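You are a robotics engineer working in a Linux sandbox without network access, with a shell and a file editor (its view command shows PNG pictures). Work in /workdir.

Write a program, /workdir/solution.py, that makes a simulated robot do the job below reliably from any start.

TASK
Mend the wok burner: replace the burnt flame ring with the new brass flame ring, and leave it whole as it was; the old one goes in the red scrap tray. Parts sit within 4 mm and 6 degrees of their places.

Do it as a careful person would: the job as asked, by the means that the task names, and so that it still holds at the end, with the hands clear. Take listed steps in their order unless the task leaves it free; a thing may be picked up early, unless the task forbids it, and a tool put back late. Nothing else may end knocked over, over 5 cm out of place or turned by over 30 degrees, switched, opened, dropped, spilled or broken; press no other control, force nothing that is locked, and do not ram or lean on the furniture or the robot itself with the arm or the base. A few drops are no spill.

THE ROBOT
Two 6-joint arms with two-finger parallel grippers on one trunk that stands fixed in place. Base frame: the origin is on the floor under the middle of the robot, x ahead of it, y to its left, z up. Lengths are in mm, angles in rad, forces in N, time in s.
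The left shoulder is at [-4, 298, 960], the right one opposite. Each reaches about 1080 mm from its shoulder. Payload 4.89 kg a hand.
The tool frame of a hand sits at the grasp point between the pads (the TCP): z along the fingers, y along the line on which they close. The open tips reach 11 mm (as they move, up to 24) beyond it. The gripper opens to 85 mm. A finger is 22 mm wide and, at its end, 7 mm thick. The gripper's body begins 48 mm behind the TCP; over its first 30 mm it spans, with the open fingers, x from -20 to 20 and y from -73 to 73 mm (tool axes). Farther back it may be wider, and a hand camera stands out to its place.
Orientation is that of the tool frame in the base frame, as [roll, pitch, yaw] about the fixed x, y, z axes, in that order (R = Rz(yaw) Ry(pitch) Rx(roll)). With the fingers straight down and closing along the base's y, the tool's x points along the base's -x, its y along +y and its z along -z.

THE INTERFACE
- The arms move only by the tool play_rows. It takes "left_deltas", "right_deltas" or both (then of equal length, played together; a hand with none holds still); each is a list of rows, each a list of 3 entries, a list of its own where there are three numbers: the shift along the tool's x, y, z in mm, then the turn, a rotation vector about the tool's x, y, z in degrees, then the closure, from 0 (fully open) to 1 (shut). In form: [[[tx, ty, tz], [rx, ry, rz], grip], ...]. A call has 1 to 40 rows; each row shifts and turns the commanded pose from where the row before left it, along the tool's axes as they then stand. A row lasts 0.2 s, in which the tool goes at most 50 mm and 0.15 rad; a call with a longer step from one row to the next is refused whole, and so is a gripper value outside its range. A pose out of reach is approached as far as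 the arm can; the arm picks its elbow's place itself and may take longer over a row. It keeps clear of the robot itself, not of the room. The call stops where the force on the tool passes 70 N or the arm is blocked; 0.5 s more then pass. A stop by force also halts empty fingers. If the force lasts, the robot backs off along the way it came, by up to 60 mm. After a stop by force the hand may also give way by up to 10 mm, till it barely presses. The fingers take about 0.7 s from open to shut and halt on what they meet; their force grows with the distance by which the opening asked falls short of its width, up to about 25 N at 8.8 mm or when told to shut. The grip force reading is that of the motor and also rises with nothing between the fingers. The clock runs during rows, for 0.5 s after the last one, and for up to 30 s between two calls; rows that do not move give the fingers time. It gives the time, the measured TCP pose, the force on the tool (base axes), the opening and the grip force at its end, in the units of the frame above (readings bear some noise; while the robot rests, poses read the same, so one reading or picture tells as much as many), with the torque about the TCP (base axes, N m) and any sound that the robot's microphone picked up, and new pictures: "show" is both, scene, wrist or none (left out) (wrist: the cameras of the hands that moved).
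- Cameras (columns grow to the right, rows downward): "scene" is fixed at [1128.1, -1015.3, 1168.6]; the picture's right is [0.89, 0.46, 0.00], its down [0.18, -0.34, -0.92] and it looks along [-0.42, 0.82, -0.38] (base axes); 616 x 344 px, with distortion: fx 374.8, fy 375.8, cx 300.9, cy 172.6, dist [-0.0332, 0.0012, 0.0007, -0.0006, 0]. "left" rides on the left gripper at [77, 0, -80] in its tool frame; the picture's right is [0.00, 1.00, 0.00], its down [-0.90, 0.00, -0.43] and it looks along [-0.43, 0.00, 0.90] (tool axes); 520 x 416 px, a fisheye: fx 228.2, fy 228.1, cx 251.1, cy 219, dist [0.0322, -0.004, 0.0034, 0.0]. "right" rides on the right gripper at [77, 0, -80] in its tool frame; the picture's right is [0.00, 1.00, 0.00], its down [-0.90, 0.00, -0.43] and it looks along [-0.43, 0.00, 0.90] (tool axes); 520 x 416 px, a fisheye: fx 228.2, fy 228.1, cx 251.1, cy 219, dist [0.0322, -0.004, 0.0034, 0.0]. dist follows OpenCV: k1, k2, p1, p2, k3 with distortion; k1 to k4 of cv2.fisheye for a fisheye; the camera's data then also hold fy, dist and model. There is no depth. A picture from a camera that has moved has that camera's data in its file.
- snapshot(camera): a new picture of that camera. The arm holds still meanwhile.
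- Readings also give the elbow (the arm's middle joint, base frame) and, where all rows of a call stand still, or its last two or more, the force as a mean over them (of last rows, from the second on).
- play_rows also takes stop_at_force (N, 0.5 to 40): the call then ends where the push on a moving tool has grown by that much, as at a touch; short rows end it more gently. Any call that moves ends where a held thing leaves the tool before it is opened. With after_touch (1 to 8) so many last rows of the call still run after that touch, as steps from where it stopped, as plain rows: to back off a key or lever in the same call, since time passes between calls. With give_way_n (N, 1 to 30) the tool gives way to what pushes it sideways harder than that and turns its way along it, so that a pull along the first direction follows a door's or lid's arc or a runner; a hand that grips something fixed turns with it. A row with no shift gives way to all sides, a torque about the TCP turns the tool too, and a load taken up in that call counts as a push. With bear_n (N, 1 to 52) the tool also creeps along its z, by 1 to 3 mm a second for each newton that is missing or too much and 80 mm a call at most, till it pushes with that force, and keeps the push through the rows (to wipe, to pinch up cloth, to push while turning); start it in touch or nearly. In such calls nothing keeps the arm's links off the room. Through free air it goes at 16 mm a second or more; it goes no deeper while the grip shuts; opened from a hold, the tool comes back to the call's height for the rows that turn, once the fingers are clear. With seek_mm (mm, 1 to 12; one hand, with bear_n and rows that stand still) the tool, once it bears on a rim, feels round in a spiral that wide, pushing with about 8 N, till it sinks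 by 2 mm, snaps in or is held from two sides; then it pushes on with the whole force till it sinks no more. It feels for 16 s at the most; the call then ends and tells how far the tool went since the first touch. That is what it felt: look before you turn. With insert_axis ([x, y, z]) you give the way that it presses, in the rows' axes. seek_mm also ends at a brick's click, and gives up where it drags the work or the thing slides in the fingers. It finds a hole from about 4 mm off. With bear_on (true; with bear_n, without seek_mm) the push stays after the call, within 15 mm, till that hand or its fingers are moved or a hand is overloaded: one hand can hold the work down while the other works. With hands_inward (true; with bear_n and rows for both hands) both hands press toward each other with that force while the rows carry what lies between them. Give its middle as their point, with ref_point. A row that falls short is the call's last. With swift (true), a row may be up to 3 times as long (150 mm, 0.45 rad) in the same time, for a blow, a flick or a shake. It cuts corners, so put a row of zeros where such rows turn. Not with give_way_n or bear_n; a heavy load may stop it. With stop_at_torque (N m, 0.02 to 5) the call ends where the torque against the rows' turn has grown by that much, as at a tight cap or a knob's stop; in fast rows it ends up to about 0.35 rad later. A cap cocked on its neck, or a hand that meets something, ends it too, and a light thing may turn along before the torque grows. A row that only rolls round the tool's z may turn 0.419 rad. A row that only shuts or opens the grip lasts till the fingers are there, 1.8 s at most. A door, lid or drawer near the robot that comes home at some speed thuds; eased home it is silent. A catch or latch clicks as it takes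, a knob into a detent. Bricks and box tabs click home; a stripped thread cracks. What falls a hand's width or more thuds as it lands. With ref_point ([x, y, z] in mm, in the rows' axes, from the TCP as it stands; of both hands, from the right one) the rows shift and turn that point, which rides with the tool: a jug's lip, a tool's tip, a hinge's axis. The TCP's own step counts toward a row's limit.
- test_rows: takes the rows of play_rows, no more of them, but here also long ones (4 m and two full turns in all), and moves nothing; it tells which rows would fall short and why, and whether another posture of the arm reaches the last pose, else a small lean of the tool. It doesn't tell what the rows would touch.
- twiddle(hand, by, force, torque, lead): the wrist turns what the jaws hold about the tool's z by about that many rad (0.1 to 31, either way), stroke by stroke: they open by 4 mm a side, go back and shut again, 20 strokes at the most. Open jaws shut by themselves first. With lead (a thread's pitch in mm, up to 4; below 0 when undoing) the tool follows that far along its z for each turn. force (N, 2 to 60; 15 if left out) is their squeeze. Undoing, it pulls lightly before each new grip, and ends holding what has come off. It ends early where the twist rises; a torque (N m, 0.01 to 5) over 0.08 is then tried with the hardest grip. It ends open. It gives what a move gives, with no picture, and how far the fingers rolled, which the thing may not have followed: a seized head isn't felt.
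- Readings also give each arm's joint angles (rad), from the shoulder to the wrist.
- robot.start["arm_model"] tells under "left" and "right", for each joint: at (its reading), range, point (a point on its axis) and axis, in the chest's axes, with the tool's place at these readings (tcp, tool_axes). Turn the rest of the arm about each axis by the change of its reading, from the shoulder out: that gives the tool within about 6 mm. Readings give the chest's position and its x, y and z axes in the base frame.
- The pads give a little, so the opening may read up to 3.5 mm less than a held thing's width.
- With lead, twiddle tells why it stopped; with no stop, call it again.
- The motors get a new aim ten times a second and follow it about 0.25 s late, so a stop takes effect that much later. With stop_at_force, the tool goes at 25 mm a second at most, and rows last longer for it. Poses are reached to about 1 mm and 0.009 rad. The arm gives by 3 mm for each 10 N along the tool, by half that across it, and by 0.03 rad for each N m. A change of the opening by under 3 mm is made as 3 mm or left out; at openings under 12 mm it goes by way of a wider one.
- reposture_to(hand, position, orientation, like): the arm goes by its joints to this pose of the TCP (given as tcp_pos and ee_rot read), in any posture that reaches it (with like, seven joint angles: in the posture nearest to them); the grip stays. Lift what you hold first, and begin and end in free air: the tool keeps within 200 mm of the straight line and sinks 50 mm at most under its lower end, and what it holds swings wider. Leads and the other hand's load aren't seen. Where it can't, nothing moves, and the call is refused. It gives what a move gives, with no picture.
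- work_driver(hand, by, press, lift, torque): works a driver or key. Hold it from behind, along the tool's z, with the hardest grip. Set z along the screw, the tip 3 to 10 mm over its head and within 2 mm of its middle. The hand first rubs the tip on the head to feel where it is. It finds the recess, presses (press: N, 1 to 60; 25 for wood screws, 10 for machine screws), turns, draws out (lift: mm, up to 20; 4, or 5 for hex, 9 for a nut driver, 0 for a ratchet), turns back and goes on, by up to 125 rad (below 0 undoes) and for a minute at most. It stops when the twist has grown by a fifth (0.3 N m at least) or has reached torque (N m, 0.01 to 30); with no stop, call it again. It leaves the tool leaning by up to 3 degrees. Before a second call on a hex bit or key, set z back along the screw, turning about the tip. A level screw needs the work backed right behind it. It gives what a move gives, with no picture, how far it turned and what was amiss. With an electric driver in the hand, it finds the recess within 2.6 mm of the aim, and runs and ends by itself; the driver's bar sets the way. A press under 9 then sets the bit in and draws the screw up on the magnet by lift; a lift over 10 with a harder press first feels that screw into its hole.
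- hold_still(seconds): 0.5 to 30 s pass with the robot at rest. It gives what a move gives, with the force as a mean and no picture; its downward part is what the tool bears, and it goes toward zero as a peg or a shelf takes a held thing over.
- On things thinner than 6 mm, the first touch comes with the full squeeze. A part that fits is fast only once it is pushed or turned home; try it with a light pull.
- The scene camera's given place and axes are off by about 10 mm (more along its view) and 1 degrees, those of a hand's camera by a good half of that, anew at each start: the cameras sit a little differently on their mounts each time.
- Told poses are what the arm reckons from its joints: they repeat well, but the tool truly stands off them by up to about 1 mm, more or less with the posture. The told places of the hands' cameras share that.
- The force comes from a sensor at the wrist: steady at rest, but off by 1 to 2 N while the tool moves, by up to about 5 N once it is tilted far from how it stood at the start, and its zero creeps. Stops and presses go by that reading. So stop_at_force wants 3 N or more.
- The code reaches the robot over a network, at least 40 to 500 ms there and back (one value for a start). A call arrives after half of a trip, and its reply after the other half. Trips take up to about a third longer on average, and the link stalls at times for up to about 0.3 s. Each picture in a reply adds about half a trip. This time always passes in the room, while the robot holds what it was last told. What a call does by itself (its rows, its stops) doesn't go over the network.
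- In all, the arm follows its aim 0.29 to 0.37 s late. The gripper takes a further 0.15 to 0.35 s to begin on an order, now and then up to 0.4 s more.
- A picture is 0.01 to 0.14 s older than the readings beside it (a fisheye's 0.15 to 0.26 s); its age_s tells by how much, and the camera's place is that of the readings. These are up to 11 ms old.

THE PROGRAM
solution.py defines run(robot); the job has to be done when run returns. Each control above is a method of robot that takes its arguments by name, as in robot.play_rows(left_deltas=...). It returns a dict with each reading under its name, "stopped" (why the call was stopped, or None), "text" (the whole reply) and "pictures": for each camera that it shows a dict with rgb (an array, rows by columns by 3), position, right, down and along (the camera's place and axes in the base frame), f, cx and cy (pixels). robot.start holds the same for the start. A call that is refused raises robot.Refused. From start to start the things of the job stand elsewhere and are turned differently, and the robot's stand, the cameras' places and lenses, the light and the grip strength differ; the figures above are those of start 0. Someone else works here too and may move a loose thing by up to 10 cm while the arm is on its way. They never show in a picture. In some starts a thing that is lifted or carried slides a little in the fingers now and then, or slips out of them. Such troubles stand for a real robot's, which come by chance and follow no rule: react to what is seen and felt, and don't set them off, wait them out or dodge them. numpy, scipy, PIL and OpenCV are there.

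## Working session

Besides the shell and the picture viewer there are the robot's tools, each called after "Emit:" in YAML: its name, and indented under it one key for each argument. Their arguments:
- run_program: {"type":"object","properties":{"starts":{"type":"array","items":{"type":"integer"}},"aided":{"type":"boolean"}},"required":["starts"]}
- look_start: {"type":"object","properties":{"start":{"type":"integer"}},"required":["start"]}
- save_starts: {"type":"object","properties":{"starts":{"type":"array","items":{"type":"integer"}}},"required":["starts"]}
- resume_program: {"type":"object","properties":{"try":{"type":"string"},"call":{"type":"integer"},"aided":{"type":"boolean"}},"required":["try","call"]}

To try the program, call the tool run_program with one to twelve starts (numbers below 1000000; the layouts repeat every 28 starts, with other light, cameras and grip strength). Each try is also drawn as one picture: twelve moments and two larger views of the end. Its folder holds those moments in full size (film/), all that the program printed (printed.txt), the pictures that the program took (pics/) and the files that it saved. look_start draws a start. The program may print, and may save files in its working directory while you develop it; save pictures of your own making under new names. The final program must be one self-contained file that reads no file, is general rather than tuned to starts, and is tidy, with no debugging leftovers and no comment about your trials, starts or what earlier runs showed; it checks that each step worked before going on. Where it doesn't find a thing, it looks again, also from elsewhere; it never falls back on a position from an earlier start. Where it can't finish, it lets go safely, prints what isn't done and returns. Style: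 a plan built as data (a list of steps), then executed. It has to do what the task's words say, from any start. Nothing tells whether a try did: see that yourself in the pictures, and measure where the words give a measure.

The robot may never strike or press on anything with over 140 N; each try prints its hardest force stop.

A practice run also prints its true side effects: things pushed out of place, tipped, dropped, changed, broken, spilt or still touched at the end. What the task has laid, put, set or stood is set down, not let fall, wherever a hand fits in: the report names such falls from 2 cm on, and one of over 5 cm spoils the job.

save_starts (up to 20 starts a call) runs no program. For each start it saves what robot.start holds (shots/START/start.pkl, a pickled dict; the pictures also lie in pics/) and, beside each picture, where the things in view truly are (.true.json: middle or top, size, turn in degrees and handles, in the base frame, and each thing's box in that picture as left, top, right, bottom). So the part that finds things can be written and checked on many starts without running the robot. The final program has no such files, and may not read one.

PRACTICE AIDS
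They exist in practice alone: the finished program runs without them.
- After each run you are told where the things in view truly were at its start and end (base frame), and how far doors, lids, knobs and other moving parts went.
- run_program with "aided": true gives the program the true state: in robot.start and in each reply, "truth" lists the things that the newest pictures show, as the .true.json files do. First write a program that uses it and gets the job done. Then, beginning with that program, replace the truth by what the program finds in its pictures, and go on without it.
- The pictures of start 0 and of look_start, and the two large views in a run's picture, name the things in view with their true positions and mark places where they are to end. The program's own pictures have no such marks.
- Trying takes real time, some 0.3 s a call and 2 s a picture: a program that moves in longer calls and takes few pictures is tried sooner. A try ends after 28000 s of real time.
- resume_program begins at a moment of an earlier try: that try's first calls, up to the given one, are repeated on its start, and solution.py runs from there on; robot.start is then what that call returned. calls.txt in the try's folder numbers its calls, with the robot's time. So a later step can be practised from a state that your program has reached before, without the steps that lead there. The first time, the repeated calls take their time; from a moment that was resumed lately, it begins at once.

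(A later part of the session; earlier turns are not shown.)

```bash
cd /workdir; cat src/e_grasps.py src/f_cell.py
```

```text
# ---------------------------------------------------------------- grasps, places and steps

@dataclass(eq=False)
class Grasp:
    """The tool's pose in a part's frame, the opening to come with and the part's width there.

    Grasps of one kind differ only by a turn about a round part's axis. A loose one has no kind.
    """

    pose: np.ndarray
    opening: int
    width: float
    cost: float
    kind: tuple


def wall_grasps(radius, top, lowest, opening, width, pitches):
    """One finger inside a round wall and one outside, their lowest corners at that height."""
    for azimuth, side, pitch in product(circle(24), (-1, 1), pitches):
        height = lowest + fingertip_reach(width) * np.cos(pitch) + 11 * abs(np.sin(pitch))
        pose = (turn(z=azimuth) @ shift(radius - 1.3 * abs(pitch), 0, top)
                @ fingers_down(side * np.pi / 2, pitch) @ shift(z=(top - height) / np.cos(pitch)))
        yield Grasp(pose, opening, width, 4 * abs(pitch), (side, pitch))


def cap_grasps():
    """Across the cap's rim."""
    for heading, pitch in product(circle(24), (0, 0.25, -0.25, 0.785, -0.785, 1.57, -1.57)):
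        tips = shift(8 * np.sin(pitch), 0, 1.7 + 11 * abs(np.sin(pitch)))
        pose = turn(z=heading) @ tips @ fingers_down(0, pitch) @ shift(z=-fingertip_reach(51.6))
        yield Grasp(pose, 72, 51.6, 4 * abs(pitch), (pitch,))


def from_below(grasps, top):
    """The like grasps of a part that lies upside down, with that height of it on the table."""
    for grasp in grasps:
        yield replace(grasp, pose=shift(z=top) @ OVER @ grasp.pose, cost=grasp.cost + 4,
                      kind=(*grasp.kind, -1))


def support_grasps():
    """By the faces or, for a support that lies flat, from the arm's tip to the outer edge."""
    for heading, pitch in product((np.pi, 0), wrapped(circle(40))):
        pose = shift(-5, 0, 24) @ fingers_down(heading, pitch) @ shift(z=-9)
        yield Grasp(pose, 34, 12.0, 2 * abs(pitch) + 1.5 * (heading == 0), (heading, pitch))
    for heading, side, pitch, depth in product((np.pi / 2, -np.pi / 2), (-1, 1), (0.7, 0.85, 1.57), (4, 1.5)):
        axes = fingers_down(heading, side * pitch)
        tips = -20.2, np.sign(axes[1, 2]) * (depth - 11 * np.cos(pitch)), 21 - 11 * np.cos(pitch)
        pose = shift(*tips) @ axes @ shift(z=-fingertip_reach(71.5))
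        yield Grasp(pose, 85, 71.5, 9 - depth / 2, (heading, side, pitch, depth))


@lru_cache(maxsize=None)
def grasps_of(shape):
    """The ways to hold a part of this shape, best first."""
    if shape is SUPPORT:
        grasps = support_grasps()
    elif shape is CAP:
        grasps = chain(cap_grasps(), from_below(cap_grasps(), 16))
    elif shape is SHIELD:
        grasps = wall_grasps(75.5, 30, 8, 26, 4.9, (0, 0.25, -0.25, 0.6, -0.6))
    else:
        pitches = 0, 0.15, 0.3, 0.45, 0.6, 0.75
        grasps = chain(wall_grasps(31.1, 22, 8, 42, 25.5, pitches),
                       from_below(wall_grasps(35.1, 22, 8, 50, 33.8, pitches), 22))
    return sorted(grasps, key=lambda grasp: grasp.cost)


def opposite_spots(part, skin):
    """Middle, direction and length of lines through a part whose ends can be pinched."""
    depths = np.arange(77.0)
    for point in RANDOM.choice(skin, 2500):
        axis = unit(RANDOM.normal(0, 0.12, 3) - part.normal(point))
        inside = part.distance(point + depths[:, None] * axis) < 0
        for length in depths[1:][inside[:-1] & ~inside[1:]]:
            if abs(axis[2]) < 0.8 and length > 4 and part.normal(point + length * axis) @ axis > 0.9:
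                yield point + length / 2 * axis, axis, length


def loose_grasps(part):
    """Grasps by whatever is at hand, for a part that lies awkwardly."""
    skin = carry(part.pose, np.vstack([solid.skin(2.0) for solid in part.shape.solids]))
    for (middle, axis, length), spread in product(opposite_spots(part, skin), (0.05, 0.25, 0.5) * 2):
        aside, depth = RANDOM.uniform((-9, 1), (9, 8))
        tips = (shift(*middle) @ turn(z=bearing(axis) - np.pi / 2) @ turn(x=np.arcsin(axis[2]))
                @ fingers_down(RANDOM.choice((0, np.pi)), RANDOM.normal(0, spread)) @ shift(aside, 0, depth))
        x, y, z = carry(inverse(tips), skin).T
        y = y[(abs(x) < 12) & (z < 1) & (abs(y) < length / 2 + 8)]
        width = np.ptp(y)
        if width < min(length + 5, 77):
            tool = tips @ shift(0, y.min() + width / 2, -fingertip_reach(width))
            cost = np.linalg.norm(middle - part.middle) / 40 + abs(aside) / 20 - depth / 8 - tilt(tool)
            yield Grasp(inverse(part.pose) @ tool, 85, width, cost, None)


def backed(tool, distance):
    """The tool drawn back along its pads, as nearly upward as they allow."""
    way = UP - tool[:3, 1] * tool[2, 1]
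    return shift(*way * distance / np.linalg.norm(way)) @ tool


@dataclass(eq=False)
class Place:
    """Poses for a part, best first, in the frame of the thing that takes it (or else the base's).

    depth is how far the part sinks into a fitting place; any_yaw lets it stand turned any way.
    """

    name: str
    on: Thing
    poses: list
    depth: float = 0.0
    any_yaw: bool = False

    def in_base(self, pose):
        return pose if self.on is None else self.on.pose @ pose

    def holds(self, part):
        slack = 3.5 if self.depth else 15.0
        return any(part.shape.alike(self.in_base(pose), part.pose, slack, 0.09) for pose in self.poses)


@dataclass
class Step:
    """Bring a part to a place; without one, set it aside on the table.

    needs lists steps whose results have to hold before the part is moved.
    With look_first, the part should be there already, and is moved only if it is not.
    """

    part: Thing
    place: Place = None
    needs: tuple = ()
    look_first: bool = False

    def is_done(self):
        if self.place:
            return self.place.holds(self.part)
        return self.part.parent is None and tilt(self.part.pose) < 0.1

    def __str__(self):
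        verb = 'see' if self.look_first else 'put'
        return f'{verb} the {self.part.name} {self.place.name if self.place else "aside"}'


# ---------------------------------------------------------------- the work table

class Bench:
    """What is known of the table, and how to look at it and move over it."""

    FOUND = 0.45

    def __init__(self, robot):
        self.robot = robot
        self.arms = [Arm(robot, side) for side in ('left', 'right')]
        self.arm = None
        self.hand = Thing('hand', None, np.eye(4))
        self.load = self.grasp = self.gripped = self.lost = None
        self.trust = 0  # how many more setbacks the load's hold may meet before it is taken anew
        self.frame = Thing('burner frame', FRAME)
        self.burnt_ring = Thing('burnt flame ring', BURNT_RING, RING_SEAT, self.frame)
        self.shield = Thing('wind shield', SHIELD, SHIELD_SEAT, self.frame)
        self.cap = Thing('burner cap', CAP, CAP_SEAT, self.frame)
        self.supports = [Thing(f'pan support {k + 1}', SUPPORT, socket, self.frame)
                         for k, socket in enumerate(SOCKETS)]
        self.block = Thing('slotted block', BLOCK)
        self.brass_ring = Thing('brass flame ring', BRASS_RING)
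        self.tray = Thing('scrap tray', TRAY)
        self.leaflet = Thing('leaflet', LEAFLET)
        self.table = Thing('table', TABLE_TOP)
        self.things = [self.frame, self.burnt_ring, self.shield, self.cap, *self.supports,
                       self.block, self.brass_ring, self.tray, self.leaflet]

    @property
    def scene(self):
        """The things whose places are known."""
        return [thing for thing in self.things if thing.root.local is not None]

    def on_table(self, point, margin=0.0):
        if self.table.local is None:
            return True
        local = carry(inverse(self.table.pose), point)
        return bool(np.all(abs(local[:2]) < TABLE_TOP.high[:2] - margin))

    # -- moving

    def reaches(self, tool, spare=0.0):
        """Whether the arm gets there from above, and stays well off the wall behind the table."""
        if self.table.local is not None:
            wrist_line = carry(inverse(self.table.pose) @ tool, [(0, 0, 0), (0, 0, -242)])
            if wrist_line[:, 1].max() > TABLE_TOP.high[1] - 170 - spare:
                return False
        return tilt(tool) > np.pi - 1.0 + spare / 100 and self.arm.reaches(tool, spare)

    def clearance(self, tool, opening, ignoring=None, step=6.0):
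        """The room round the hand, and round its load (were it to slide) unless that is ignored."""
        points = carry(tool, hand_skin(int(np.clip(opening, 0, 85)), step))
        if self.load not in (None, ignoring):
            load = carry(tool @ self.load.local, self.load.shape.skin)
            points = np.vstack([points, load, load - 20 * UP])
        others = [thing for thing in self.scene if thing not in (self.load, ignoring)]
        return min(distance_to(others, points).min(), points[:, 2].min() - TABLE)

    def check_hold(self):
        """Raises a mishap if the load has left the fingers or has tumbled between them."""
        self.hand.local = self.arm.aim
        if self.load and ('held thing left' in (self.arm.reading.get('stopped') or '')
                          or self.arm.opening < max(self.grasp.width - 9, self.grasp.width / 3)):
            part = self.load
            self.arm.set_opening(0)
            note('LOST', part.name, self.arm.opening, part.pose[:3, 3])  # dev
            self.grasp, self.trust = replace(self.grasp, width=self.arm.opening), 0
            if self.arm.opening < 2:
                self.lost, self.load = part, None
                part.put(part.pose, self.table)
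            raise Mishap(f'the {part.name} has slipped')

    def go(self, *goals, step=40.0):
        through = self.arm.move(*goals, step=step)
        self.check_hold()
        if not through:
            raise Mishap('the arm was stopped on its way')

    def feel(self, way, force=6.0, step=5.0):
        """Goes the way till the hand touches something, and tells how much of it is left."""
        left = self.arm.feel(way, force, step)
        self.check_hold()
        return left

    def travel(self, goal):
        """Up as far as is needed to clear everything, across, and down by feel."""
        start, opening = self.arm.aim, max(self.arm.opening, self.arm.asked_opening)
        lowest = min(start[2, 3], goal[2, 3])
        if np.linalg.norm((goal - start)[:2, 3]) > 60:
            lowest = max(lowest, TABLE + 125)
        for height in np.arange(lowest, TABLE + 500, 10.0):
            a, b = (self.arm.drawn_in(raised(pose, max(height - pose[2, 3], 0))) for pose in (start, goal))
            if all(self.clearance(pose, opening) > 16 for pose in [b, a, *self.arm.path(a, b, 20)]):
                break
        self.go(a, a, b, step=30.0 if self.load else 45.0)
        if b[2, 3] > goal[2, 3] + 1:
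            if self.feel((goal - b)[:3, 3]) > 1:
                raise Mishap('something is in the way')
            self.arm.rest()

    # -- looking

    def look(self):
        picture = self.arm.look()
        self.hand.local = picture.tool
        return picture

    def viewpoint(self, target, distance, swing, pitch):
        """A free pose of the tool that shows the target from about that side, if there is one."""
        ahead = bearing(target - self.arm.base)
        for more, lean, farther in product((0, -0.4, -0.7), (0, 0.3, 0.6), (0, 50, 100)):
            axes = fingers_down(ahead + swing * (1 + more), pitch + lean)
            camera = axes @ MOUNT
            sight = camera[:3, :3] @ (0, -np.sin(0.3), np.cos(0.3))
            tool = shift(*target - (distance + farther) * sight - camera[:3, 3]) @ axes
            if self.reaches(tool, 5) and self.clearance(tool, 85) > 30:
                return tool
        return None

    def views(self, target, sides):
        """Pictures of the target from these sides: (distance, swing off the arm's bearing, pitch)."""
        pictures = []
        for side in sides:
            tool = self.viewpoint(target, *side)
            if tool is not None:
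                if not self.load:
                    self.arm.asked_opening = Arm.FULL_OPENING
                self.travel(tool)
                pictures.append(self.look())
        return pictures

    def gap(self, thing, pose):
        """How far the thing, in that pose, is from all others; below 0 if it is partly in one."""
        others = [other for other in self.scene if not other.rides_on(thing)]
        theirs = np.vstack([np.zeros(3), *(carry(other.pose, other.shape.skin) for other in others)])
        return min(distance_to(others, carry(pose, thing.shape.skin)).min(),
                   thing.shape.distance(carry(inverse(pose), theirs)).min())

    def has_room(self, thing, pose):
        return self.on_table(pose[:3, 3]) and self.gap(thing, pose) > -4.5

    def fit_standing(self, thing, pictures, spread, rise=0.6):
        """Fits a thing that stands on the table, and tells how well the pictures agree."""
        thing.put(thing.shape.laid(thing.pose), None)
        swivel = spread / thing.shape.radius * bool(thing.shape.period or not is_level(thing.pose))
        fit(pictures, self.scene,
            [(thing, shift(*thing.middle), (spread, spread, rise, 0.002, 0.002, swivel))])
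        return agreement(pictures, [thing], self.scene)

    def fit_resting(self, part, pictures, spread=1.2):
        """Fits a part that rests on something else, and tells how well the pictures agree."""
        about, angle = part.pose @ shift(*part.shape.middle), spread / 50
        fit(pictures, self.scene,
            [(part, about, [spread] * 3 + [angle, angle, angle * bool(part.shape.period)])])
        return agreement(pictures, [part], self.scene)

    def search(self, thing, pictures, centre, half, possible=None, rise=0.6, needed=FOUND):
        """Seeks a standing thing within half of the centre, and tells whether it is found."""
        former, cell = thing.local, 4 + half / 300
        thing.local = thing.shape.rests[0] if former is None else thing.shape.laid(former)
        thing.local = shift(*-thing.middle[:2]) @ thing.local
        evidence = Evidence(pictures, centre, half, cell)
        scene = self.scene + [thing] * (thing not in self.things)
        fitted = [(0.0, former)]
        for pose in evidence.candidates(thing, scene, [thing.pose], 4, possible or partial(self.has_room, thing)):
            thing.put(pose, None)
            fitted.append((self.fit_standing(thing, pictures, cell, rise), thing.local))
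        score, pose = max(fitted, key=lambda item: item[0])
        thing.local = pose if score > needed else former
        note('search', thing.name, [round(s, 2) for s, _ in fitted[1:]], told(pose))  # dev
        return score > needed

    def find(self, thing, pictures, centre, half, **options):
        """Seeks a standing thing in the pictures, and failing that in more from elsewhere."""
        if pictures and self.search(thing, pictures, centre, half, **options):
            return
        for offset, swing in (((0, 0), 0), ((-1, 0), 1), ((1, 0), -1), ((0, -1), 1), ((0, 1), -1)):
            target = np.r_[centre[:2] + np.multiply(offset, min(half, 400) / 2), TABLE]
            fresh = self.views(target, [(400, 0.3 * swing, 0.2), (370, 1.5 * swing or 1.5, 0)])
            pictures += fresh
            if fresh and self.search(thing, fresh, centre, half, **options):
                return
        raise Failure(f'the {thing.name} is not to be found')

    def keep_track(self, thing, pictures, needed=FOUND):
        """Fits a standing thing anew or else seeks it, and tells whether it was where expected."""
        def little_turned(pose):
            return thing.shape.alike(pose, former, np.inf, 1.0) and self.has_room(thing, pose)

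        if thing in (None, self.table):
            return True
        former, tool, opening = thing.local, self.arm.aim, self.arm.asked_opening
        score = self.fit_standing(thing, pictures, 2.5)
        note('track', thing.name, round(score, 2), told(inverse(former) @ thing.pose))  # dev
        if score < needed:
            thing.local = former
            self.find(thing, [], thing.middle, 170, possible=little_turned)
        unmoved = thing.shape.alike(former, thing.local, 6.0, 0.05)
        if unmoved and score < needed:
            self.arm.asked_opening = opening
            self.travel(tool)
        return unmoved

    def refit_shield(self, pictures):
        """Finds how the shield sits on the burner, should something have tipped it."""
        shield = self.shield
        if agreement(pictures, [shield], self.scene) < self.FOUND:
            fitted = [(self.FOUND, shield.local)]
            for side in (turn(z=a) for a in circle(8)):
                shield.local = SHIELD_SEAT @ side @ shift(52) @ turn(y=0.25) @ shift(-46) @ side.T
                fitted.append((self.fit_resting(shield, pictures, 4.0), shield.local))
            shield.local = max(fitted, key=lambda item: item[0])[1]
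            note('shield', [round(s, 2) for s, _ in fitted[1:]], told(shield.local))  # dev

    def review(self, pictures):
        """Seeks what the pictures should show, but do not."""
        for thing in self.scene:
            shown = sum(len(visible_edges(picture, [thing], self.scene)[0]) for picture in pictures)
            if shown < len(thing.shape.edges) / 3:
                continue
            if thing.parent is None:
                with suppress(Failure):
                    self.keep_track(thing, pictures)
            elif thing is self.shield and thing.parent is self.frame:
                self.refit_shield(pictures)

    # -- the first look round

    def find_burner(self):
        """Seeks the burner from where the hands are, turning them if need be."""
        pictures = [Picture(self.robot.start['pictures'][arm.side], arm.camera, arm.opening)
                    for arm in self.arms]
        for swing in (0, 0.8, -0.8):
            for arm in self.arms:
                arm.move(shift(*arm.aim[:3, 3]) @ fingers_down(swing * -arm.outward, 0.45))
                pictures.append(arm.look())
            if self.search(self.frame, pictures, (750, 0), 700, rise=3.0, needed=0.3):
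                return pictures
        raise Failure('the burner is not to be found')

    def calibrate(self, arm, pictures, things, spread=4.0):
        """Measures how an arm's camera sits on its hand, together with the things' places."""
        for thing in things:
            thing.put(thing.shape.laid(thing.pose), None)
        free = [(thing, thing.pose, (spread, spread, 0.3, 0.001, 0.001, spread / thing.shape.radius))
                for thing in things]
        fit([picture for picture in pictures if picture.camera is arm.camera], self.scene, free, arm.camera)
        note('mount', told(inverse(MOUNT) @ arm.camera.mount), [told(t.pose) for t in things])  # dev

    def survey(self):
        """Finds everything, chooses the arm to work with and draws the other one back."""
        pictures = self.find_burner()
        burner = self.frame.middle
        self.arm, idle = sorted(self.arms, key=lambda arm: np.linalg.norm(arm.base - burner))
        idle.move(shift(*idle.base + (350, 0, 190)) @ fingers_down())
        pictures += self.views(burner, [(400, 0, 0.3), (370, 1.6, 0)])
        self.calibrate(self.arm, pictures, [self.frame])
        self.calibrate(idle, pictures, [self.frame], 0.1)
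        work = [self.frame, self.block, self.brass_ring, self.tray]
        for thing in work[1:]:
            self.find(thing, pictures, burner, 520)
        self.calibrate(self.arm, pictures, work)
        self.calibrate(idle, pictures, work, 0.1)
        self.find_table(pictures, work)
        self.find_leaflet(pictures)
        pictures += self.views(burner + 30 * UP, [(220, 2.6, 0), (200, 0.4, 0.2), (230, -1.6, 0.1)])
        self.calibrate(self.arm, pictures, work)
        self.turn_valve_right(pictures[-5:])
        if not self.keep_track(self.frame, pictures[-3:]):
            self.turn_valve_right(self.views(self.frame.middle, [(300, 0, 0.2), (300, 1.6, 0)]))

    def find_table(self, pictures, things):
        """Finds the table under the things. Its y axis is to point away from the robot."""
        def under_all(pose):
            return np.all(abs(carry(inverse(pose), middles)[:, :2]) < TABLE_TOP.high[:2] - 30)

        middles = np.array([thing.middle for thing in things])
        self.find(self.table, pictures, middles.mean(0), 850, possible=under_all)
        if inverse(self.table.pose)[1, 3] > 0:
            self.table.local = self.table.pose @ turn(z=np.pi)

    def find_leaflet(self, pictures):
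        """Finds the leaflet, if there is one: it stands on the table and faces the robot."""
        def faces_robot(pose):
            return (pose[:3, 0] @ self.table.pose[:3, 1] > 0.7 and self.gap(self.leaflet, pose) > 0
                    and all(map(self.on_table, carry(pose, [(-96, -190, 0), (-96, 190, 0)]))))

        with suppress(Failure):
            self.find(self.leaflet, pictures, self.frame.middle, 560, possible=faces_robot)

    def turn_valve_right(self, pictures):
        """The frame looks much the same at each third of a turn; only its valve tells them apart."""
        def score(pose):
            self.frame.local = pose
            return agreement(pictures, [self.frame], self.scene)

        self.frame.local = max([self.frame.pose @ turn(z=a) for a in circle(3)], key=score)
```

```bash
cd /workdir; cat src/g_job.py
```

```text
# ---------------------------------------------------------------- handling the parts

class Fitter(Bench):
    """Takes parts up and puts them in their places."""

    HOVER = 45.0
    ROUND_VIEWS = [(260, -1.7, 0.15), (300, 0, 0), (250, 0.4, 0.5), (260, 1.7, 0.15)]
    CLOSE_VIEWS = [(190, 2.4, 0.1), (190, 0.8, 0.25), (190, -0.5, 0), (190, -2, 0.25)]
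    OFFSETS = [(0, 0), (0, 0.9), (0, -0.9), (2.5, 0), (-2.5, 0), (0, 1.8), (0, -1.8), (2.5, 1),
               (-2.5, -1), (2.5, -1), (-2.5, 1), (5, 0), (-5, 0)]

    def __init__(self, robot):
        super().__init__(robot)
        self.first_down = None
        self.slots = [Place('in the slotted block', self.block, [slot, slot @ turn(z=np.pi)], 20)
                      for slot in SLOTS]
        self.sockets = [Place('back in its socket', self.frame, [socket], 20) for socket in SOCKETS]
        ring_seat = Place('on the burner', self.frame, [RING_SEAT], 7, any_yaw=True)
        self.homes = {SUPPORT: self.slots + self.sockets, BURNT_RING: [ring_seat], BRASS_RING: [ring_seat],
                      SHIELD: [Place('back on the burner', self.frame, [SHIELD_SEAT], 16)],
                      CAP: [Place('back on the burner', self.frame, [CAP_SEAT], 9)]}

    # -- choosing

    def room_for(self, tool, grasp, part, less=0.0):
        """The room to spare round the open hand on its way down to this pose; 0 if there is none.

        More is asked for before a part is taken than when it is in the hand already.
        """
        needed, spare, above = (0.3, 0, 30) if self.load else (1.5, 6, 80)
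        if not (self.reaches(tool, spare) and self.reaches(raised(tool, above), spare)):
            return 0.0
        room = np.inf
        for distance in (0, 12, 25, self.HOVER):
            room = min(room, self.clearance(backed(tool, distance), grasp.opening, part, 4.0))
            if room < needed - less:
                return 0.0
        return room

    def wrist_turn(self, tool, other):
        return abs(self.arm.swing(tool)[0] - self.arm.swing(other)[0])

    def goal_for(self, part, grasp, place, coming_from):
        """The best of the place's poses for a part in this grasp, or None."""
        hold = inverse(part.local) if self.load else grasp.pose
        for pose in place.poses:
            goals = [pose @ turn(z=yaw) for yaw in (circle(24) if place.any_yaw else [0])]
            options = [(goal, place.in_base(goal) @ hold) for goal in goals]
            for goal, tool in sorted(options, key=lambda item: self.wrist_turn(item[1], coming_from)):
                if self.room_for(tool, grasp, part):
                    return goal
        return None

    def grasp_for(self, part, place):
        """The best grasp that serves both where the part is and where it is to go, or None."""
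        if self.load:
            serves = ((self.trust > 0 or not place.depth)
                      and self.goal_for(part, self.grasp, place, self.arm.aim) is not None)
            return self.grasp if serves else None
        best, least, hopeless = None, np.inf, set()
        for grasp in grasps_of(part.shape):
            if grasp.cost > least:
                break
            tool = part.pose @ grasp.pose
            room = 0 if grasp.kind in hopeless else self.room_for(tool, grasp, part)
            if not room:
                continue
            goal = self.goal_for(part, grasp, place, tool)
            if goal is None:
                hopeless.update([grasp.kind] * place.any_yaw)
                continue
            turning = (self.wrist_turn(tool, self.arm.aim) / 2
                       + self.wrist_turn(tool, place.in_base(goal) @ grasp.pose))
            cost = grasp.cost + 0.05 * turning + 0.5 / room
            if cost < least:
                best, least = grasp, cost
        return best

    def loose_grasp_for(self, part):
        """The best grasp that will at least get a part away from where it lies, if need be a tight one."""
        grasps = sorted(loose_grasps(part), key=lambda grasp: grasp.cost)
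        for (margin, less), grasp in product(((10, 0), (7, 1), (7, 3)), grasps):
            tool = part.pose @ grasp.pose
            grasp = replace(grasp, opening=min(int(grasp.width) + margin, 85))
            if (self.reaches(tool) and self.clearance(tool, grasp.width, part, 8.0) > 0.5 - less
                    and self.room_for(tool, grasp, None, less)):
                return grasp
        raise Failure(f'the fingers cannot get at the {part.name}')

    def free_spots(self, part, wanted, near):
        """Free spots for a part on the table, some way apart.

        First come those near a point that are within easy reach and have the wanted room round them.
        """
        others = [carry(thing.pose, thing.shape.skin) for thing in self.scene if thing is not part]
        grid = np.mgrid[-600:600:10, -350:350:10, 0:1].reshape(3, -1).T
        spots, radius = carry(self.table.pose, grid), part.shape.radius
        room = cKDTree(np.vstack(others)[:, :2]).query(spots[:, :2])[0] - radius
        edge = (TABLE_TOP.high - abs(grid))[:, :2].min(1) - radius
        stretch = abs(np.linalg.norm((spots - self.arm.base)[:, :2], axis=1) - 580)
        lacks = np.maximum([wanted - room, wanted + 60 - edge, stretch - 210, grid[:, 1] - 150], 0)
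        cost = np.linalg.norm(spots - near, axis=1) + (20, 3, 10, 10) @ lacks
        free = (room > 10) & (edge > 15) & (stretch < 250 + radius)
        while free.any():
            spot = spots[free][cost[free].argmin()]
            free &= np.linalg.norm(spots - spot, axis=1) > 25
            yield spot

    def handy_spot(self, part):
        """A spot on the table at which the hand can get at a part from many sides."""
        ahead = unit((self.table.middle - self.arm.base) * (1, 1, 0))
        for spot in self.free_spots(part, 85, self.arm.base + 600 * ahead):
            return spot
        raise Failure('there is no room on the table')

    def aside(self, part):
        """A place on the table for a round part."""
        spots = islice(self.free_spots(part, max(110 - part.shape.radius, 35), self.frame.middle), 20)
        return Place('aside', None, [shift(*spot[:2]) @ part.shape.rests[0] for spot in spots], any_yaw=True)

    def stops_for(self, part):
        """Places where a part can be set down to be taken anew."""
        others = [support for support in self.supports if support is not part]
        stops = [place for place in self.homes[SUPPORT]
                 if part.shape is SUPPORT and not any(map(place.holds, others))]
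        spot = self.handy_spot(part)
        for rest, yaw in product(part.shape.rests, circle(8)):
            pose = shift(*spot[:2]) @ turn(z=yaw) @ rest
            stops.append(Place('on the table', None, [pose], any_yaw=not part.shape.period))
        return stops

    def route(self, part, place):
        """The grasp and the next stop on the way to the place that needs the fewest regrasps."""
        def kinds(stop):
            if stop not in usable:
                load, self.load = self.load, None
                samples = {grasp.kind: grasp for grasp in grasps_of(part.shape)}.values()
                lenient = replace(stop, any_yaw=not part.shape.period)
                usable[stop] = {grasp.kind for grasp in samples
                                if self.goal_for(part, grasp, lenient, self.arm.aim) is not None}
                self.load = load
            return usable[stop]

        level, spare, usable = [place], None, {}
        while level:
            for stop in level:
                grasp = self.grasp_for(part, stop)
                if grasp:
                    return grasp, stop
            if spare is None:
                spare = [stop for stop in self.stops_for(part) if stop is not place]
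            onward = set().union(*map(kinds, level))
            level = [stop for stop in spare if kinds(stop) & onward]
            spare = [stop for stop in spare if stop not in level]
        return None, None

    # -- seeing the parts

    def confirm(self, part, pictures):
        """Raises a mishap unless the pictures show the part about where it is thought to be."""
        if part.parent is not None and not self.keep_track(part.root, pictures):
            raise Mishap(f'the {part.root.name} has been moved')
        former = part.pose
        score = self.fit_resting(part, pictures) if part.parent else self.fit_standing(part, pictures, 2.0)
        note('confirm', part.name, round(score, 2), told(inverse(former) @ part.pose))  # dev
        if score < (0.3 if part.parent is self.table else 0.4):
            self.lost = part
            raise Mishap(f'the {part.name} is not where it should be')

    def fit_held(self, pictures):
        """Finds the load in the fingers, in which it may have slid down or turned.

        Only edges that stay put from picture to picture count, since the background does not.
        """
        stills = [picture.from_hand() for picture in pictures]
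        part, last_down = Thing(self.load.name, self.load.shape), -pictures[-1].tool[2, :3]
        downs = np.linspace(last_down, self.first_down, 1 + int(angle_between(last_down, self.first_down) / 0.12))
        by_faces = part.shape is SUPPORT and self.grasp.width < 14
        spread = (1, 0.5, 2, 0.004, 0.03, 0.004) if by_faces else (2, 1, 2, 0.04, 0.04, 0.01)
        best = -np.inf
        for angle, slide, down in product((0, 0.13, -0.13, 0.27, -0.27), range(0, 33, 4), map(unit, downs)):
            part.local = shift(*slide * down) @ turn(y=angle) @ self.gripped
            fit(stills, [part], [(part, np.eye(4), spread)])
            points, tangents = visible_edges(stills[0], [part], [part])
            shown = np.prod([still.bears_out(points, tangents) + 0.05 for still in stills], axis=0)
            shown, weights = shown ** (1 / len(stills)), 1 + 1.5 * tangents[:, 1] ** 2
            change = part.local @ inverse(self.gripped)
            along = change[:3, 3] @ down
            odd = (np.linalg.norm(change[:3, 3] - along * down) / 1.5,
                   np.linalg.norm(rotation_vector(change)) / 0.035)
            merit = (shown - 0.3) @ weights - 4 * min(abs(along) / 3, 1) - 2 * np.log1p(np.square(odd)).sum()
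            if merit > best:
                best, self.load.local = merit, part.local
                share = shown @ weights / (weights.sum() + 5)  # dev
            if merit > 60:
                break
        note('held', part.name, len(pictures), round(best, 1), round(share, 2), told(self.load.local @ inverse(self.gripped)))  # dev

    def seek(self, part, pictures, centre, half, hints):
        """Seeks a part that may lie any way near the centre, or at one of the hinted poses.

        Tells how well the pictures agree with the best pose, and leaves the part in it.
        """
        def could_rest(pose, slack=4.5):
            gap = min(self.gap(part, pose), carry(pose, shape.skin)[:, 2].min() - TABLE)
            return self.on_table(pose[:3, 3]) and abs(gap) < slack

        def weigh(pose, parent, bonus=0.0):
            part.put(pose, parent)
            (self.fit_resting if parent else self.fit_standing)(part, bare, 3.5)
            own = missing = 0
            for picture, rest in zip(pictures, bare):
                edges = visible_edges(picture, [part], self.scene)
                own += rest.bears_out(*edges).sum()
                missing += (1 - picture.bears_out(*edges)).sum()
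            if could_rest(part.pose, 3.0):
                fitted.append((own - (0.3 - bonus) * (own + missing), own / (own + missing + 20), part.pose, parent))
            note('      try', round(own - (0.3 - bonus) * (own + missing)), round(own / (own + missing + 20), 2), bonus, could_rest(part.pose, 3.0), told(part.pose))  # dev

        part.parent = part.local = None
        bare = [picture.without(self.scene, [self.leaflet]) for picture in pictures]
        shape, fitted = part.shape, [(0.0, 0.0, hints[0], self.table)]
        for pose in hints:
            if np.all(abs(pose[:2, 3] - centre[:2]) < half):
                weigh(pose, self.table, 0.02)
        for pose in Evidence(bare, centre, half, 4.0).candidates(part, [part], shape.rests, 6, could_rest):
            weigh(pose, None, 0.05)
        if max(fitted, key=lambda item: item[0])[1] < 0.62:
            evidence = Evidence(bare, centre, half, 5.0, levels=18)
            for pose in evidence.candidates(part, [part], shape.leanings(), 18, could_rest):
                weigh(pose, self.table)
        self.fitted = fitted  # dev
        merit, score, pose, parent = max(fitted, key=lambda item: item[0])
        part.put(pose, parent)
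        note('seek', part.name, round(merit), round(score, 2), parent and parent.name, told(pose))  # dev
        return score

    def recover(self):
        """Finds the part that has gone astray, looking ever farther from where it was last."""
        part, near = self.lost, self.lost.middle
        hints = [part.pose] + [home.in_base(pose) for home in self.homes[part.shape] for pose in home.poses]
        tiles = carry(self.table.pose, list(product(range(-440, 441, 220), (-220, 0, 220), [0])))
        for centre in [near, *sorted(tiles, key=lambda tile: np.linalg.norm(tile - near))]:
            part.parent = part.local = None
            pictures = self.views(np.r_[centre[:2], TABLE + 40], self.ROUND_VIEWS)
            self.review(pictures)
            if len(pictures) > 2 and self.seek(part, pictures, centre, 150, hints) > 0.35:
                pictures = (pictures + self.views(part.middle, self.CLOSE_VIEWS))[-5:]
                if self.seek(part, pictures, part.middle, 75, [part.pose] + hints) > 0.41:
                    if not part.shape.period:
                        yaw = bearing((inverse(part.pose) @ hints[0])[:, 0])
                        part.local = part.local @ turn(z=yaw)
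                    self.lost = None
                    return
        raise Failure(f'the {part.name} is not to be found')

    # -- taking and placing

    def way_out(self, part):
        """The shift that gets a part clear: straight up, unless it has fallen under something."""
        def room(way):
            gaps = [self.gap(part, shift(*share * way) @ part.pose) for share in (0.25, 0.5, 0.75, 1)]
            return min(*gaps, self.gap(part, shift(*way + 25 * UP) @ part.pose), -1.5)

        ways = [carry(turn(z=a), (far, 0, up)) for far, up in ((15, 25), (35, 12)) for a in circle(12)]
        return 30 * UP if part.parent not in (None, self.table) else max([30 * UP, *ways], key=room)

    def take(self, part, grasp):
        self.arm.asked_opening = grasp.opening
        self.travel(backed(part.pose @ grasp.pose, self.HOVER))
        self.confirm(part, [self.look()])
        note('take', part.name, grasp.kind and np.round(grasp.kind, 2), round(grasp.width), round(self.arm.swing(self.arm.aim)[0], 2))  # dev
        tool, way_out = part.pose @ grasp.pose, self.way_out(part)
        self.go(backed(tool, self.HOVER - 10), step=10.0)
        if self.feel((tool - self.arm.aim)[:3, 3]) > 1.5:
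            raise Mishap(f'the fingers met something at the {part.name}')
        self.arm.rest()
        self.arm.set_opening(0)
        note('grip', self.arm.opening, self.arm.force, told(inverse(tool) @ self.arm.measured), way_out)  # dev
        if not -(4 if grasp.kind else grasp.width / 2) < self.arm.opening - grasp.width < 3:
            self.arm.set_opening(grasp.opening)
            raise Mishap(f'the fingers missed the {part.name}')
        miss = (tool[:3, 3] - self.arm.position) @ tool[:3, :3] * (1, 0, 1)
        self.load, self.gripped = part, shift(*miss) @ inverse(grasp.pose)
        self.grasp = grasp if grasp.kind else replace(grasp, width=self.arm.opening)
        self.trust, self.first_down = 3 * bool(grasp.kind), -tool[2, :3]
        part.parent, part.local = self.hand, self.gripped
        if self.feel(way_out, force=25.0) > 1:
            self.feel((tool - self.arm.aim)[:3, 3] - UP, force=40.0)
            self.let_go(self.table)
            self.lost = part
            raise Mishap(f'the {part.name} is stuck')

    def line_up(self, place):
        """Brings the load over its place, by sight of both, and gives its goal there."""
        part = self.load
        goal = self.goal_for(part, self.grasp, place, self.arm.aim)
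        if goal is None:
            raise Mishap(f'the {part.name} cannot get to its place as it is held')
        pictures = []
        for sideways, height, needed in ((14, 75, 0.3), (-14, 37, self.FOUND)):
            self.travel(raised(place.in_base(goal) @ inverse(part.local), height) @ shift(y=sideways))
            pictures.append(self.look())
            self.fit_held(pictures)
            if not self.keep_track(place.on, pictures, needed):
                raise Mishap(f'the {place.on.name} has been moved')
        return goal

    def steer_to(self, tool):
        """Makes good what the joints' friction has left of the level way to the pose."""
        self.arm.rest()
        for _ in range(2):
            miss = (tool[:3, 3] - self.arm.position) * (1, 1, 0)
            note('   steer', miss)  # dev
            if np.linalg.norm(miss) < 0.55:
                break
            if np.linalg.norm(miss) > 5:
                raise Mishap('the arm does not get there')
            self.go(shift(*miss * 0.7) @ self.arm.aim)

    def lower_into(self, place, goal, offset):
        """Lowers the load by feel, that far off its goal, and tells whether it went home."""
        seat = place.in_base(goal)
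        tool = shift(*seat[:3, :2] @ offset) @ seat @ inverse(self.load.local)
        self.go(raised(tool, 37), step=10.0)
        if not self.feel((place.depth + 5 - 37) * UP) and place.depth:
            self.steer_to(tool)
        beyond, slack = (5, 2.5) if place.depth else (25, 9 if self.trust > 0 else 37)
        for force in (5.0, 14.0):
            free = self.arm.force  # dev
            self.feel((tool[2, 3] - beyond - self.arm.aim[2, 3]) * UP, force, step=1.5)
            short = self.arm.aim[2, 3] - tool[2, 3]
            note('lower', offset, round(short, 1), 'F', (self.arm.force - free) @ seat[:3, :3], 'at', (self.arm.position - (seat @ inverse(self.load.local))[:3, 3]) @ seat[:3, :3])  # dev
            if not 2.5 < short < place.depth - 2:
                break
        if 0.1 - beyond < short < slack:
            return True
        if short > place.depth + 6:
            raise Mishap(f'the {self.load.name} has touched too soon')
        self.go(raised(tool, 50), step=12.0)
        return False

    def let_go(self, on):
        part, self.load = self.load, None
        part.put(part.pose, on)
        self.arm.set_opening(self.grasp.opening)
        self.go(backed(self.arm.aim, self.HOVER), step=12.0)

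    def set_down(self, place):
        """Puts the load in the place, trying close by if it lands on the rim."""
        part = self.load
        for offset in self.OFFSETS if place.depth else [(0, 0)]:
            goal = self.line_up(place)
            if self.lower_into(place, goal, offset):
                self.let_go(place.on)
                part.local = goal
                self.confirm(part, [self.look()])
                return
        self.trust = 0
        raise Mishap(f'the {part.name} does not go down into its place')

    def lay_down(self):
        """Sets the load on the table as it hangs, and leaves it to settle.

        A support that is upside down is tipped, so that it settles on its side.
        """
        part, spot = self.load, self.handy_spot(self.load)
        heading = self.arm.swing(self.arm.aim)[0] - self.arm.posture(self.arm.aim)[0]
        above = shift(*spot + 150 * UP)
        axes = fingers_down(heading + self.arm.posture(above @ fingers_down())[0])
        hanging = axes @ part.local
        if part.shape is SUPPORT and tilt(hanging) > 2.2:
            axes = turn(*0.45 * unit(np.cross(hanging[:3, 1], UP))) @ axes
        self.travel(above @ shift(*-carry(axes @ part.local, part.shape.middle)[:2]) @ axes)
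        self.feel(-150 * UP)
        self.let_go(self.table)
        self.lost = part

    def back_off(self):
        """Draws the hand back from whatever it has met and takes a new look at the table."""
        self.go(backed(self.arm.aim, 50), step=12.0)
        if not self.lost:
            self.review(self.views(np.r_[self.arm.aim[:2, 3], TABLE], [(360, 0, 0)]))

    def advance(self, part, place):
        """Brings the part to its place, or to somewhere from which that can be done."""
        grasp, stop = self.route(part, place)
        note('route', stop and stop.name, grasp and grasp.kind and np.round(grasp.kind, 2), stop and told(stop.poses[0]))  # dev
        if not self.load:
            self.take(part, grasp or self.loose_grasp_for(part))
        elif not stop:
            self.lay_down()
        if stop:
            self.set_down(stop)

    def do(self, step):
        """Works at the step till the part is seen in its place."""
        part, upset, unseen = step.part, False, step.look_first
        for _ in range(20):
            try:
                if upset:
                    self.back_off()
                if self.lost:
                    self.recover()
                elif unseen:
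                    self.confirm(part, self.views(part.middle, self.CLOSE_VIEWS[1:3]))
                upset = unseen = False
                if not self.load and step.is_done():
                    part.put(part.pose, step.place and step.place.on)
                    return
                undone = [earlier for earlier in step.needs if not (self.load or earlier.is_done())]
                if undone:
                    self.do(undone[0])
                else:
                    self.advance(part, step.place or self.aside(part))
            except Mishap as mishap:
                note('MISHAP', mishap)  # dev
                upset, self.trust = True, self.trust - 1
                if part.parent is self.table:
                    self.lost = part
        raise Failure(f'the {part.name} does not get to its place')

    def withdraw(self):
        """Sets down whatever is still in the hand and takes the hand clear."""
        for _ in range(3):
            with suppress(Failure, Mishap, self.robot.Refused):
                if self.load:
                    self.lay_down()
                if self.arm:
                    self.go(raised(self.arm.aim, max(TABLE + 260 - self.arm.aim[2, 3], 1)))
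                return

    # -- the plan

    def plan(self):
        spots = sorted(product((0, -6, 6, -12, 12), (0, -11, 11, -22, 22)), key=np.linalg.norm)
        floor = [shift(x, y, TRAY_FLOOR - TABLE) @ rest for rest in BURNT_RING.rests for x, y in spots]
        storing = list(map(Step, self.supports, self.slots))
        uncovering = [Step(self.cap), Step(self.shield)]
        scrapping = [Step(self.burnt_ring, Place('in the scrap tray', self.tray, floor, any_yaw=True))]
        renewing = [Step(self.brass_ring, *self.homes[BRASS_RING])]
        covering = [Step(part, *self.homes[part.shape], needs=storing) for part in (self.shield, self.cap)]
        restoring = [Step(*pair, needs=covering) for pair in zip(self.supports, self.sockets)][::-1]
        checking = [replace(step, look_first=True) for step in scrapping + covering + restoring]
        return storing + uncovering + scrapping + renewing + covering + restoring + checking


def run(robot):
    fitter = Fitter(robot)
    steps = fitter.plan()
    try:
        fitter.survey()
        while steps:
            note('==', steps[0])  # dev
            fitter.do(steps[0])
            del steps[0]
    except (Failure, Mishap, robot.Refused) as trouble:
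        note('FAIL', trouble)  # dev
        left = [step for step in steps if not step.look_first] or steps
        print(f'Stopped: {trouble}. Not done: {"; ".join(map(str, left))}.')
    fitter.withdraw()
```

```bash
cd /workdir; cat tools/sum.sh; ls; for s in 1019 1066 1049; do echo "#### $s"; d=$(ls -d */031_start$s 2>/dev/null || ls -d 031_start$s); grep -n -B6 -A16 MISHAP $d/notes.txt | cut -c1-220; done
```

```text
#!/bin/bash
for d in /workdir/runs/$1*; do echo "## $(basename $d) steps $(grep -c '==' $d/notes.txt) taps $(grep -c 'lower' $d/notes.txt)"; grep -E "INJECT|LOST|MISHAP|NOT SEATED|STOP|FAIL" $d/notes.txt | cut -c1-${2:-260}; awk '/search/ && n {print} /==/{n=1}' $d/notes.txt | cut -c1-150; done
build.sh
pics
runs
shots
solution.py
src
start0
tmp
tools
#### 1019
88-[146] lower (0, 0) 1.3 F [-0.7  0.2  2.5] at [0.6 0.6 1.1]
89-[149] track scrap tray 0.85 <0.2 -0.4 -0.3|-0.0 -0.0 0.0>
90-[149] confirm burnt flame ring 0.8 <0.2 -0.2 -0.1|-0.6 0.1 0.0>
91-[149] == put the brass flame ring on the burner
92-[149] route on the burner [-1  0] <0.0 0.0 60.0|0.0 0.0 0.0>
93-[153] confirm brass flame ring 0.04 <0.3 0.7 -0.1|-0.0 0.0 -0.0>
94:[153] MISHAP the brass flame ring is not where it should be
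95-[162] track burner frame 0.74 <-0.0 -0.6 -1.0|-0.1 -0.0 0.1>
96-[162] track wind shield 0.75 <-0.4 1.0 0.1|0.0 -0.0 -0.0>
97-[162] track burner cap 0.77 <-0.3 0.4 -0.6|0.0 0.0 0.0>
98-[162] track slotted block 0.88 <0.2 -0.5 -0.6|0.0 0.0 -0.1>
99-[162] track scrap tray 0.77 <-1.0 -0.5 -1.0|-0.0 -0.0 -0.1>
100-[162] track leaflet 0.66 <0.9 -1.3 -0.4|0.1 -0.1 -0.2>
101-[162]       try -176 0.04 0.02 True <578.1 177.3 740.6|0.4 -1.4 0.0>
102-[162]       try 402 0.77 0.05 True <496.0 210.4 739.9|0.0 0.0 0.0>
103-[162]       try 140 0.5 0.05 True <495.6 210.2 760.8|-180.0 -0.0 0.0>
104-[162]       try -122 0.06 0.05 True <438.1 181.0 740.1|0.0 -0.0 0.0>
105-[162]       try -137 0.06 0.05 True <567.4 226.8 740.2|0.0 -0.0 0.0>
106-[162]       try -122 0.08 0.05 True <542.7 254.6 740.1|-0.0 0.0 0.0>
107-[162]       try -95 0.07 0.05 True <542.8 154.5 762.0|180.0 0.0 -0.0>
108-[162] seek brass flame ring 402 0.77 None <496.0 210.4 739.9|0.0 0.0 0.0>
109-[162]    found [496.1 210.4 750.9] 0 truth []
110-[172]       try 444 0.76 0.02 True <496.2 210.7 740.2|0.3 0.5 -0.0>
#### 1066
87-[144] lower (0, 0) 1.6 F [0.2 0.3 1.2] at [ 0.  -0.1  1.8]
88-[147] track scrap tray 0.79 <3.3 -0.3 -0.1|-0.0 -0.1 -0.1>
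89-[147] confirm burnt flame ring 0.69 <-0.4 2.7 1.5|-0.5 -0.3 -0.0>
90-[147] == put the brass flame ring on the burner
91-[147] route on the burner [-1  0] <0.0 0.0 60.0|0.0 0.0 0.0>
92-[151] confirm brass flame ring 0.04 <-1.0 -0.9 0.3|-0.0 -0.0 0.0>
93:[151] MISHAP the brass flame ring is not where it should be
94-[160] track burner frame 0.66 <-0.1 -0.2 -0.3|-0.1 -0.1 -0.1>
95-[160] track wind shield 0.59 <-0.2 0.7 0.4|0.1 -0.1 -0.0>
96-[160] track burner cap 0.84 <-0.4 0.9 -0.8|-0.0 -0.0 -0.0>
97-[160] track slotted block 0.86 <-0.1 0.2 -0.8|0.1 -0.0 -0.0>
98-[160] track scrap tray 0.58 <-3.4 1.0 0.1|-0.0 0.0 -0.8>
99-[160] track leaflet 0.59 <2.8 -0.1 -0.7|0.1 -0.1 -0.4>
100-[160]       try -164 0.05 0.02 True <612.9 -138.6 739.0|-0.3 -1.0 0.0>
101-[160]       try 354 0.72 0.05 True <545.9 -110.8 740.0|0.0 0.0 0.0>
102-[160]       try 141 0.5 0.05 True <546.1 -110.9 760.8|-180.0 -0.0 0.0>
103-[160]       try -147 0.04 0.05 True <613.7 -83.2 740.1|-0.0 0.0 0.0>
104-[160]       try -140 0.06 0.05 True <610.0 -117.4 740.2|-0.0 0.0 0.0>
105-[160]       try -96 0.06 0.05 True <573.8 -178.7 762.0|-180.0 0.0 -0.0>
106-[160]       try -105 0.05 0.05 True <603.5 -85.8 762.4|180.0 0.0 -0.0>
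107-[160] seek brass flame ring 354 0.72 None <545.9 -110.8 740.0|0.0 0.0 0.0>
108-[160]    found [ 546.  -110.8  751. ] 0 truth []
109-[170]       try 382 0.7 0.02 True <546.1 -110.6 740.4|0.8 0.6 -0.0>
#### 1049
89-[144] route on the burner [1 0] <0.0 0.0 60.0|0.0 0.0 0.0>
90-[148] confirm brass flame ring 0.73 <-0.1 -0.6 0.6|-0.0 0.0 -0.0>
91-[148] take brass flame ring [1 0] 26 -2.1
92-[152] grip 25.1 [ 0.6 -0.6  0.6] <0.4 0.3 -0.0|0.3 -0.1 -0.2> [ 0.  0. 30.]
93-[153] 305.9 STOP ['stopped in row 6 (right hand): the held thing left the tool; the commanded pose is now the measured one']
94-[154] LOST brass flame ring 0.0 [ 496.5 -202.8  763. ]
95:[154] MISHAP the brass flame ring has slipped
96-[163] track burner frame 0.71 <0.1 -0.3 -0.2|-0.0 0.1 0.0>
97-[163] track wind shield 0.74 <0.3 0.4 0.3|0.1 -0.1 -0.0>
98-[163] track burner cap 0.77 <0.0 -0.3 -0.2|0.0 -0.0 -0.0>
99-[163] track slotted block 0.85 <0.3 0.2 -0.1|0.0 -0.0 -0.2>
100-[163] track scrap tray 0.72 <-1.4 -2.1 -0.4|-0.0 -0.0 0.1>
101-[163] track leaflet 0.68 <1.3 -1.6 -0.0|0.1 -0.1 -0.2>
102-[163]       try 372 0.77 0.02 True <497.2 -202.3 740.7|0.4 0.4 0.0>
103-[163]       try 395 0.77 0.05 True <497.3 -202.3 740.4|0.0 0.0 0.0>
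104-[163]       try 164 0.54 0.05 True <497.6 -202.1 761.3|-180.0 -0.0 0.0>
105-[163]       try -131 0.07 0.05 True <438.2 -229.6 740.5|0.0 -0.0 0.0>
106-[163]       try -85 0.08 0.05 True <449.0 -257.0 762.2|180.0 -0.0 0.0>
107-[163]       try -82 0.08 0.05 False <501.5 -128.0 762.5|180.0 0.0 -0.0>
108-[163]       try -97 0.06 0.05 True <424.2 -207.1 761.8|180.0 0.0 -0.0>
109-[163] seek brass flame ring 395 0.77 None <497.3 -202.3 740.4|0.0 0.0 0.0>
110-[163]    found [ 497.3 -202.3  751.4] 0 truth []
111-[171]       try 435 0.76 0.02 True <497.4 -201.8 740.3|0.3 0.1 -0.0>
```

```bash
cd /workdir; cp -r src tmp/bak4; cat src/*.py | grep -v '# dev$' > tmp/final_try.py; wc tmp/final_try.py; python -m pyflakes tmp/final_try.py 2>&1 | head; awk 'length > 100 {print FILENAME": "FNR": "length}' tmp/final_try.py | wc -l;  awk 'length > 100 {print FNR": "length": "$0}' tmp/final_try.py; cat tmp/p2.py
```

```text
 1736  9886 83365 tmp/final_try.py
python3.13: No module named pyflakes
51
187: 103:     points = spaced(a, b, min(length / 6, 4 + length / 40) if length > 8 else 4, inset=2 + length / 20)
289: 105:     [Solid([(-74, 0), (74, 0), (74, 21.5), (70, 21.5), (70, 4), (-70, 4), (-70, 21.5), (-74, 21.5)], 84),
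296: 101:           *(((1, y), (298, y)) for y in (-210, 210)), ((8, 100), (271, 100)), ((8, -51), (141, -51))]
311: 101:     finger = [(pad, tip), (pad + 7, tip), (pad + 13, tip - 6), (pad + 13, tip - 45), (pad, tip - 45)]
369: 102: MOUNT = placed((77, 0, -80), np.array([[0, 1, 0], [-0.90279, 0, -0.43008], [-0.43008, 0, 0.90279]]).T)
379: 102:     """A hand camera and its pose in the tool's frame: as told, and as far as it has been measured."""
423: 101:         """The same picture, blind to the things' edges and to all of the printed ones among them."""
531: 101:         """How much more than their surroundings these pixels look like edges of these directions."""
566: 101:     return np.hstack([rates @ about[:3, :3], np.cross(points - about[:3, 3], rates) @ about[:3, :3]])
582: 106:         guesses = guesses + np.linalg.solve(stiffness, (pull @ rows - guesses - sofar)[..., None])[..., 0]
592: 103:     spread = np.concatenate([spread for _, _, spread in free] + [[5] * 3 + [0.012] * 3] * bool(camera))
613: 103:             picture.crossings(points, tangents, width)[1:] for picture, points, tangents, _ in found)))
652: 103:             self.changes[picture, storey] = np.float32([*np.gradient(here, axis=(0, 1)), above - here])
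653: 111:         return picture.edge_evidence(cells, np.tensordot(np.float32(sought), self.changes[picture, storey], 1))
676: 101:         """The likeliest poses of a thing: the given ones, turned about z and moved over the grid."""
712: 111:         free = np.flatnonzero(distance_to(group, points[:, None] + np.r_[1.5:90:3][:, None] * UP).min(1) > 0.2)
733: 101:         self.base = np.add(robot.start['chest position'], robot.start['arm_model'][side]['point'][0])
768: 102:         """Whether the arm gets there with that much to spare. A low, upright hand may come nearer."""
799: 102:             pose = shift(*start[:3, 3] + share * way) @ turn(z=heading) @ turn(*lean) @ fingers_down()
897: 110:     for heading, side, pitch, depth in product((np.pi / 2, -np.pi / 2), (-1, 1), (0.7, 0.85, 1.57), (4, 1.5)):
927: 101:             if abs(axis[2]) < 0.8 and length > 4 and part.normal(point + length * axis) @ axis > 0.9:
934: 101:     for (middle, axis, length), spread in product(opposite_spots(part, skin), (0.05, 0.25, 0.5) * 2):
937: 109:                 @ fingers_down(RANDOM.choice((0, np.pi)), RANDOM.normal(0, spread)) @ shift(aside, 0, depth))
943: 103:             cost = np.linalg.norm(middle - part.middle) / 40 + abs(aside) / 20 - depth / 8 - tilt(tool)
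971: 103:         return any(part.shape.alike(self.in_base(pose), part.pose, slack, 0.09) for pose in self.poses)
1087: 107:             a, b = (self.arm.drawn_in(raised(pose, max(height - pose[2, 3], 0))) for pose in (start, goal))
1116: 102:         """Pictures of the target from these sides: (distance, swing off the arm's bearing, pitch)."""
1130: 101:         theirs = np.vstack([np.zeros(3), *(carry(other.pose, other.shape.skin) for other in others)])
1160: 114:         for pose in evidence.candidates(thing, scene, [thing.pose], 4, possible or partial(self.has_room, thing)):
1237: 101:         free = [(thing, thing.pose, (spread, spread, 0.3, 0.001, 0.001, spread / thing.shape.radius))
1239: 108:         fit([picture for picture in pictures if picture.camera is arm.camera], self.scene, free, arm.camera)
1283: 101:         """The frame looks much the same at each third of a turn; only its valve tells them apart."""
1309: 107:         self.homes = {SUPPORT: self.slots + self.sockets, BURNT_RING: [ring_seat], BRASS_RING: [ring_seat],
1339: 102:             for goal, tool in sorted(options, key=lambda item: self.wrist_turn(item[1], coming_from)):
1370: 107:         """The best grasp that will at least get a part away from where it lies, if need be a tight one."""
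1383: 101:         First come those near a point that are within easy reach and have the wanted room round them.
1408: 102:         spots = islice(self.free_spots(part, max(110 - part.shape.radius, 35), self.frame.middle), 20)
1409: 109:         return Place('aside', None, [shift(*spot[:2]) @ part.shape.rests[0] for spot in spots], any_yaw=True)
1454: 107:         score = self.fit_resting(part, pictures) if part.parent else self.fit_standing(part, pictures, 2.0)
1466: 114:         downs = np.linspace(last_down, self.first_down, 1 + int(angle_between(last_down, self.first_down) / 0.12))
1470: 108:         for angle, slide, down in product((0, 0.13, -0.13, 0.27, -0.27), range(0, 33, 4), map(unit, downs)):
1480: 109:             merit = (shown - 0.3) @ weights - 4 * min(abs(along) / 3, 1) - 2 * np.log1p(np.square(odd)).sum()
1504: 117:                 fitted.append((own - (0.3 - bonus) * (own + missing), own / (own + missing + 20), part.pose, parent))
1512: 107:         for pose in Evidence(bare, centre, half, 4.0).candidates(part, [part], shape.rests, 6, could_rest):
1525: 108:         hints = [part.pose] + [home.in_base(pose) for home in self.homes[part.shape] for pose in home.poses]
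1546: 102:             gaps = [self.gap(part, shift(*share * way) @ part.pose) for share in (0.25, 0.5, 0.75, 1)]
1549: 103:         ways = [carry(turn(z=a), (far, 0, up)) for far, up in ((15, 25), (35, 12)) for a in circle(12)]
1584: 102:             self.travel(raised(place.in_base(goal) @ inverse(part.local), height) @ shift(y=sideways))
1714: 103:         floor = [shift(x, y, TRAY_FLOOR - TABLE) @ rest for rest in BURNT_RING.rests for x, y in spots]
1717: 103:         scrapping = [Step(self.burnt_ring, Place('in the scrap tray', self.tray, floor, any_yaw=True))]
1719: 107:         covering = [Step(part, *self.homes[part.shape], needs=storing) for part in (self.shield, self.cap)]
def sub(f,a,b,n=1):
    s=open(f).read(); assert s.count(a)>=1,(f,a); 
    if n==1: assert s.count(a)==1,(f,a,s.count(a))
    open(f,'w').write(s.replace(a,b))
def between(f,a,b,new):
    s=open(f).read(); i=s.index(a); j=s.index(b,i); open(f,'w').write(s[:i]+new+s[j:])
```

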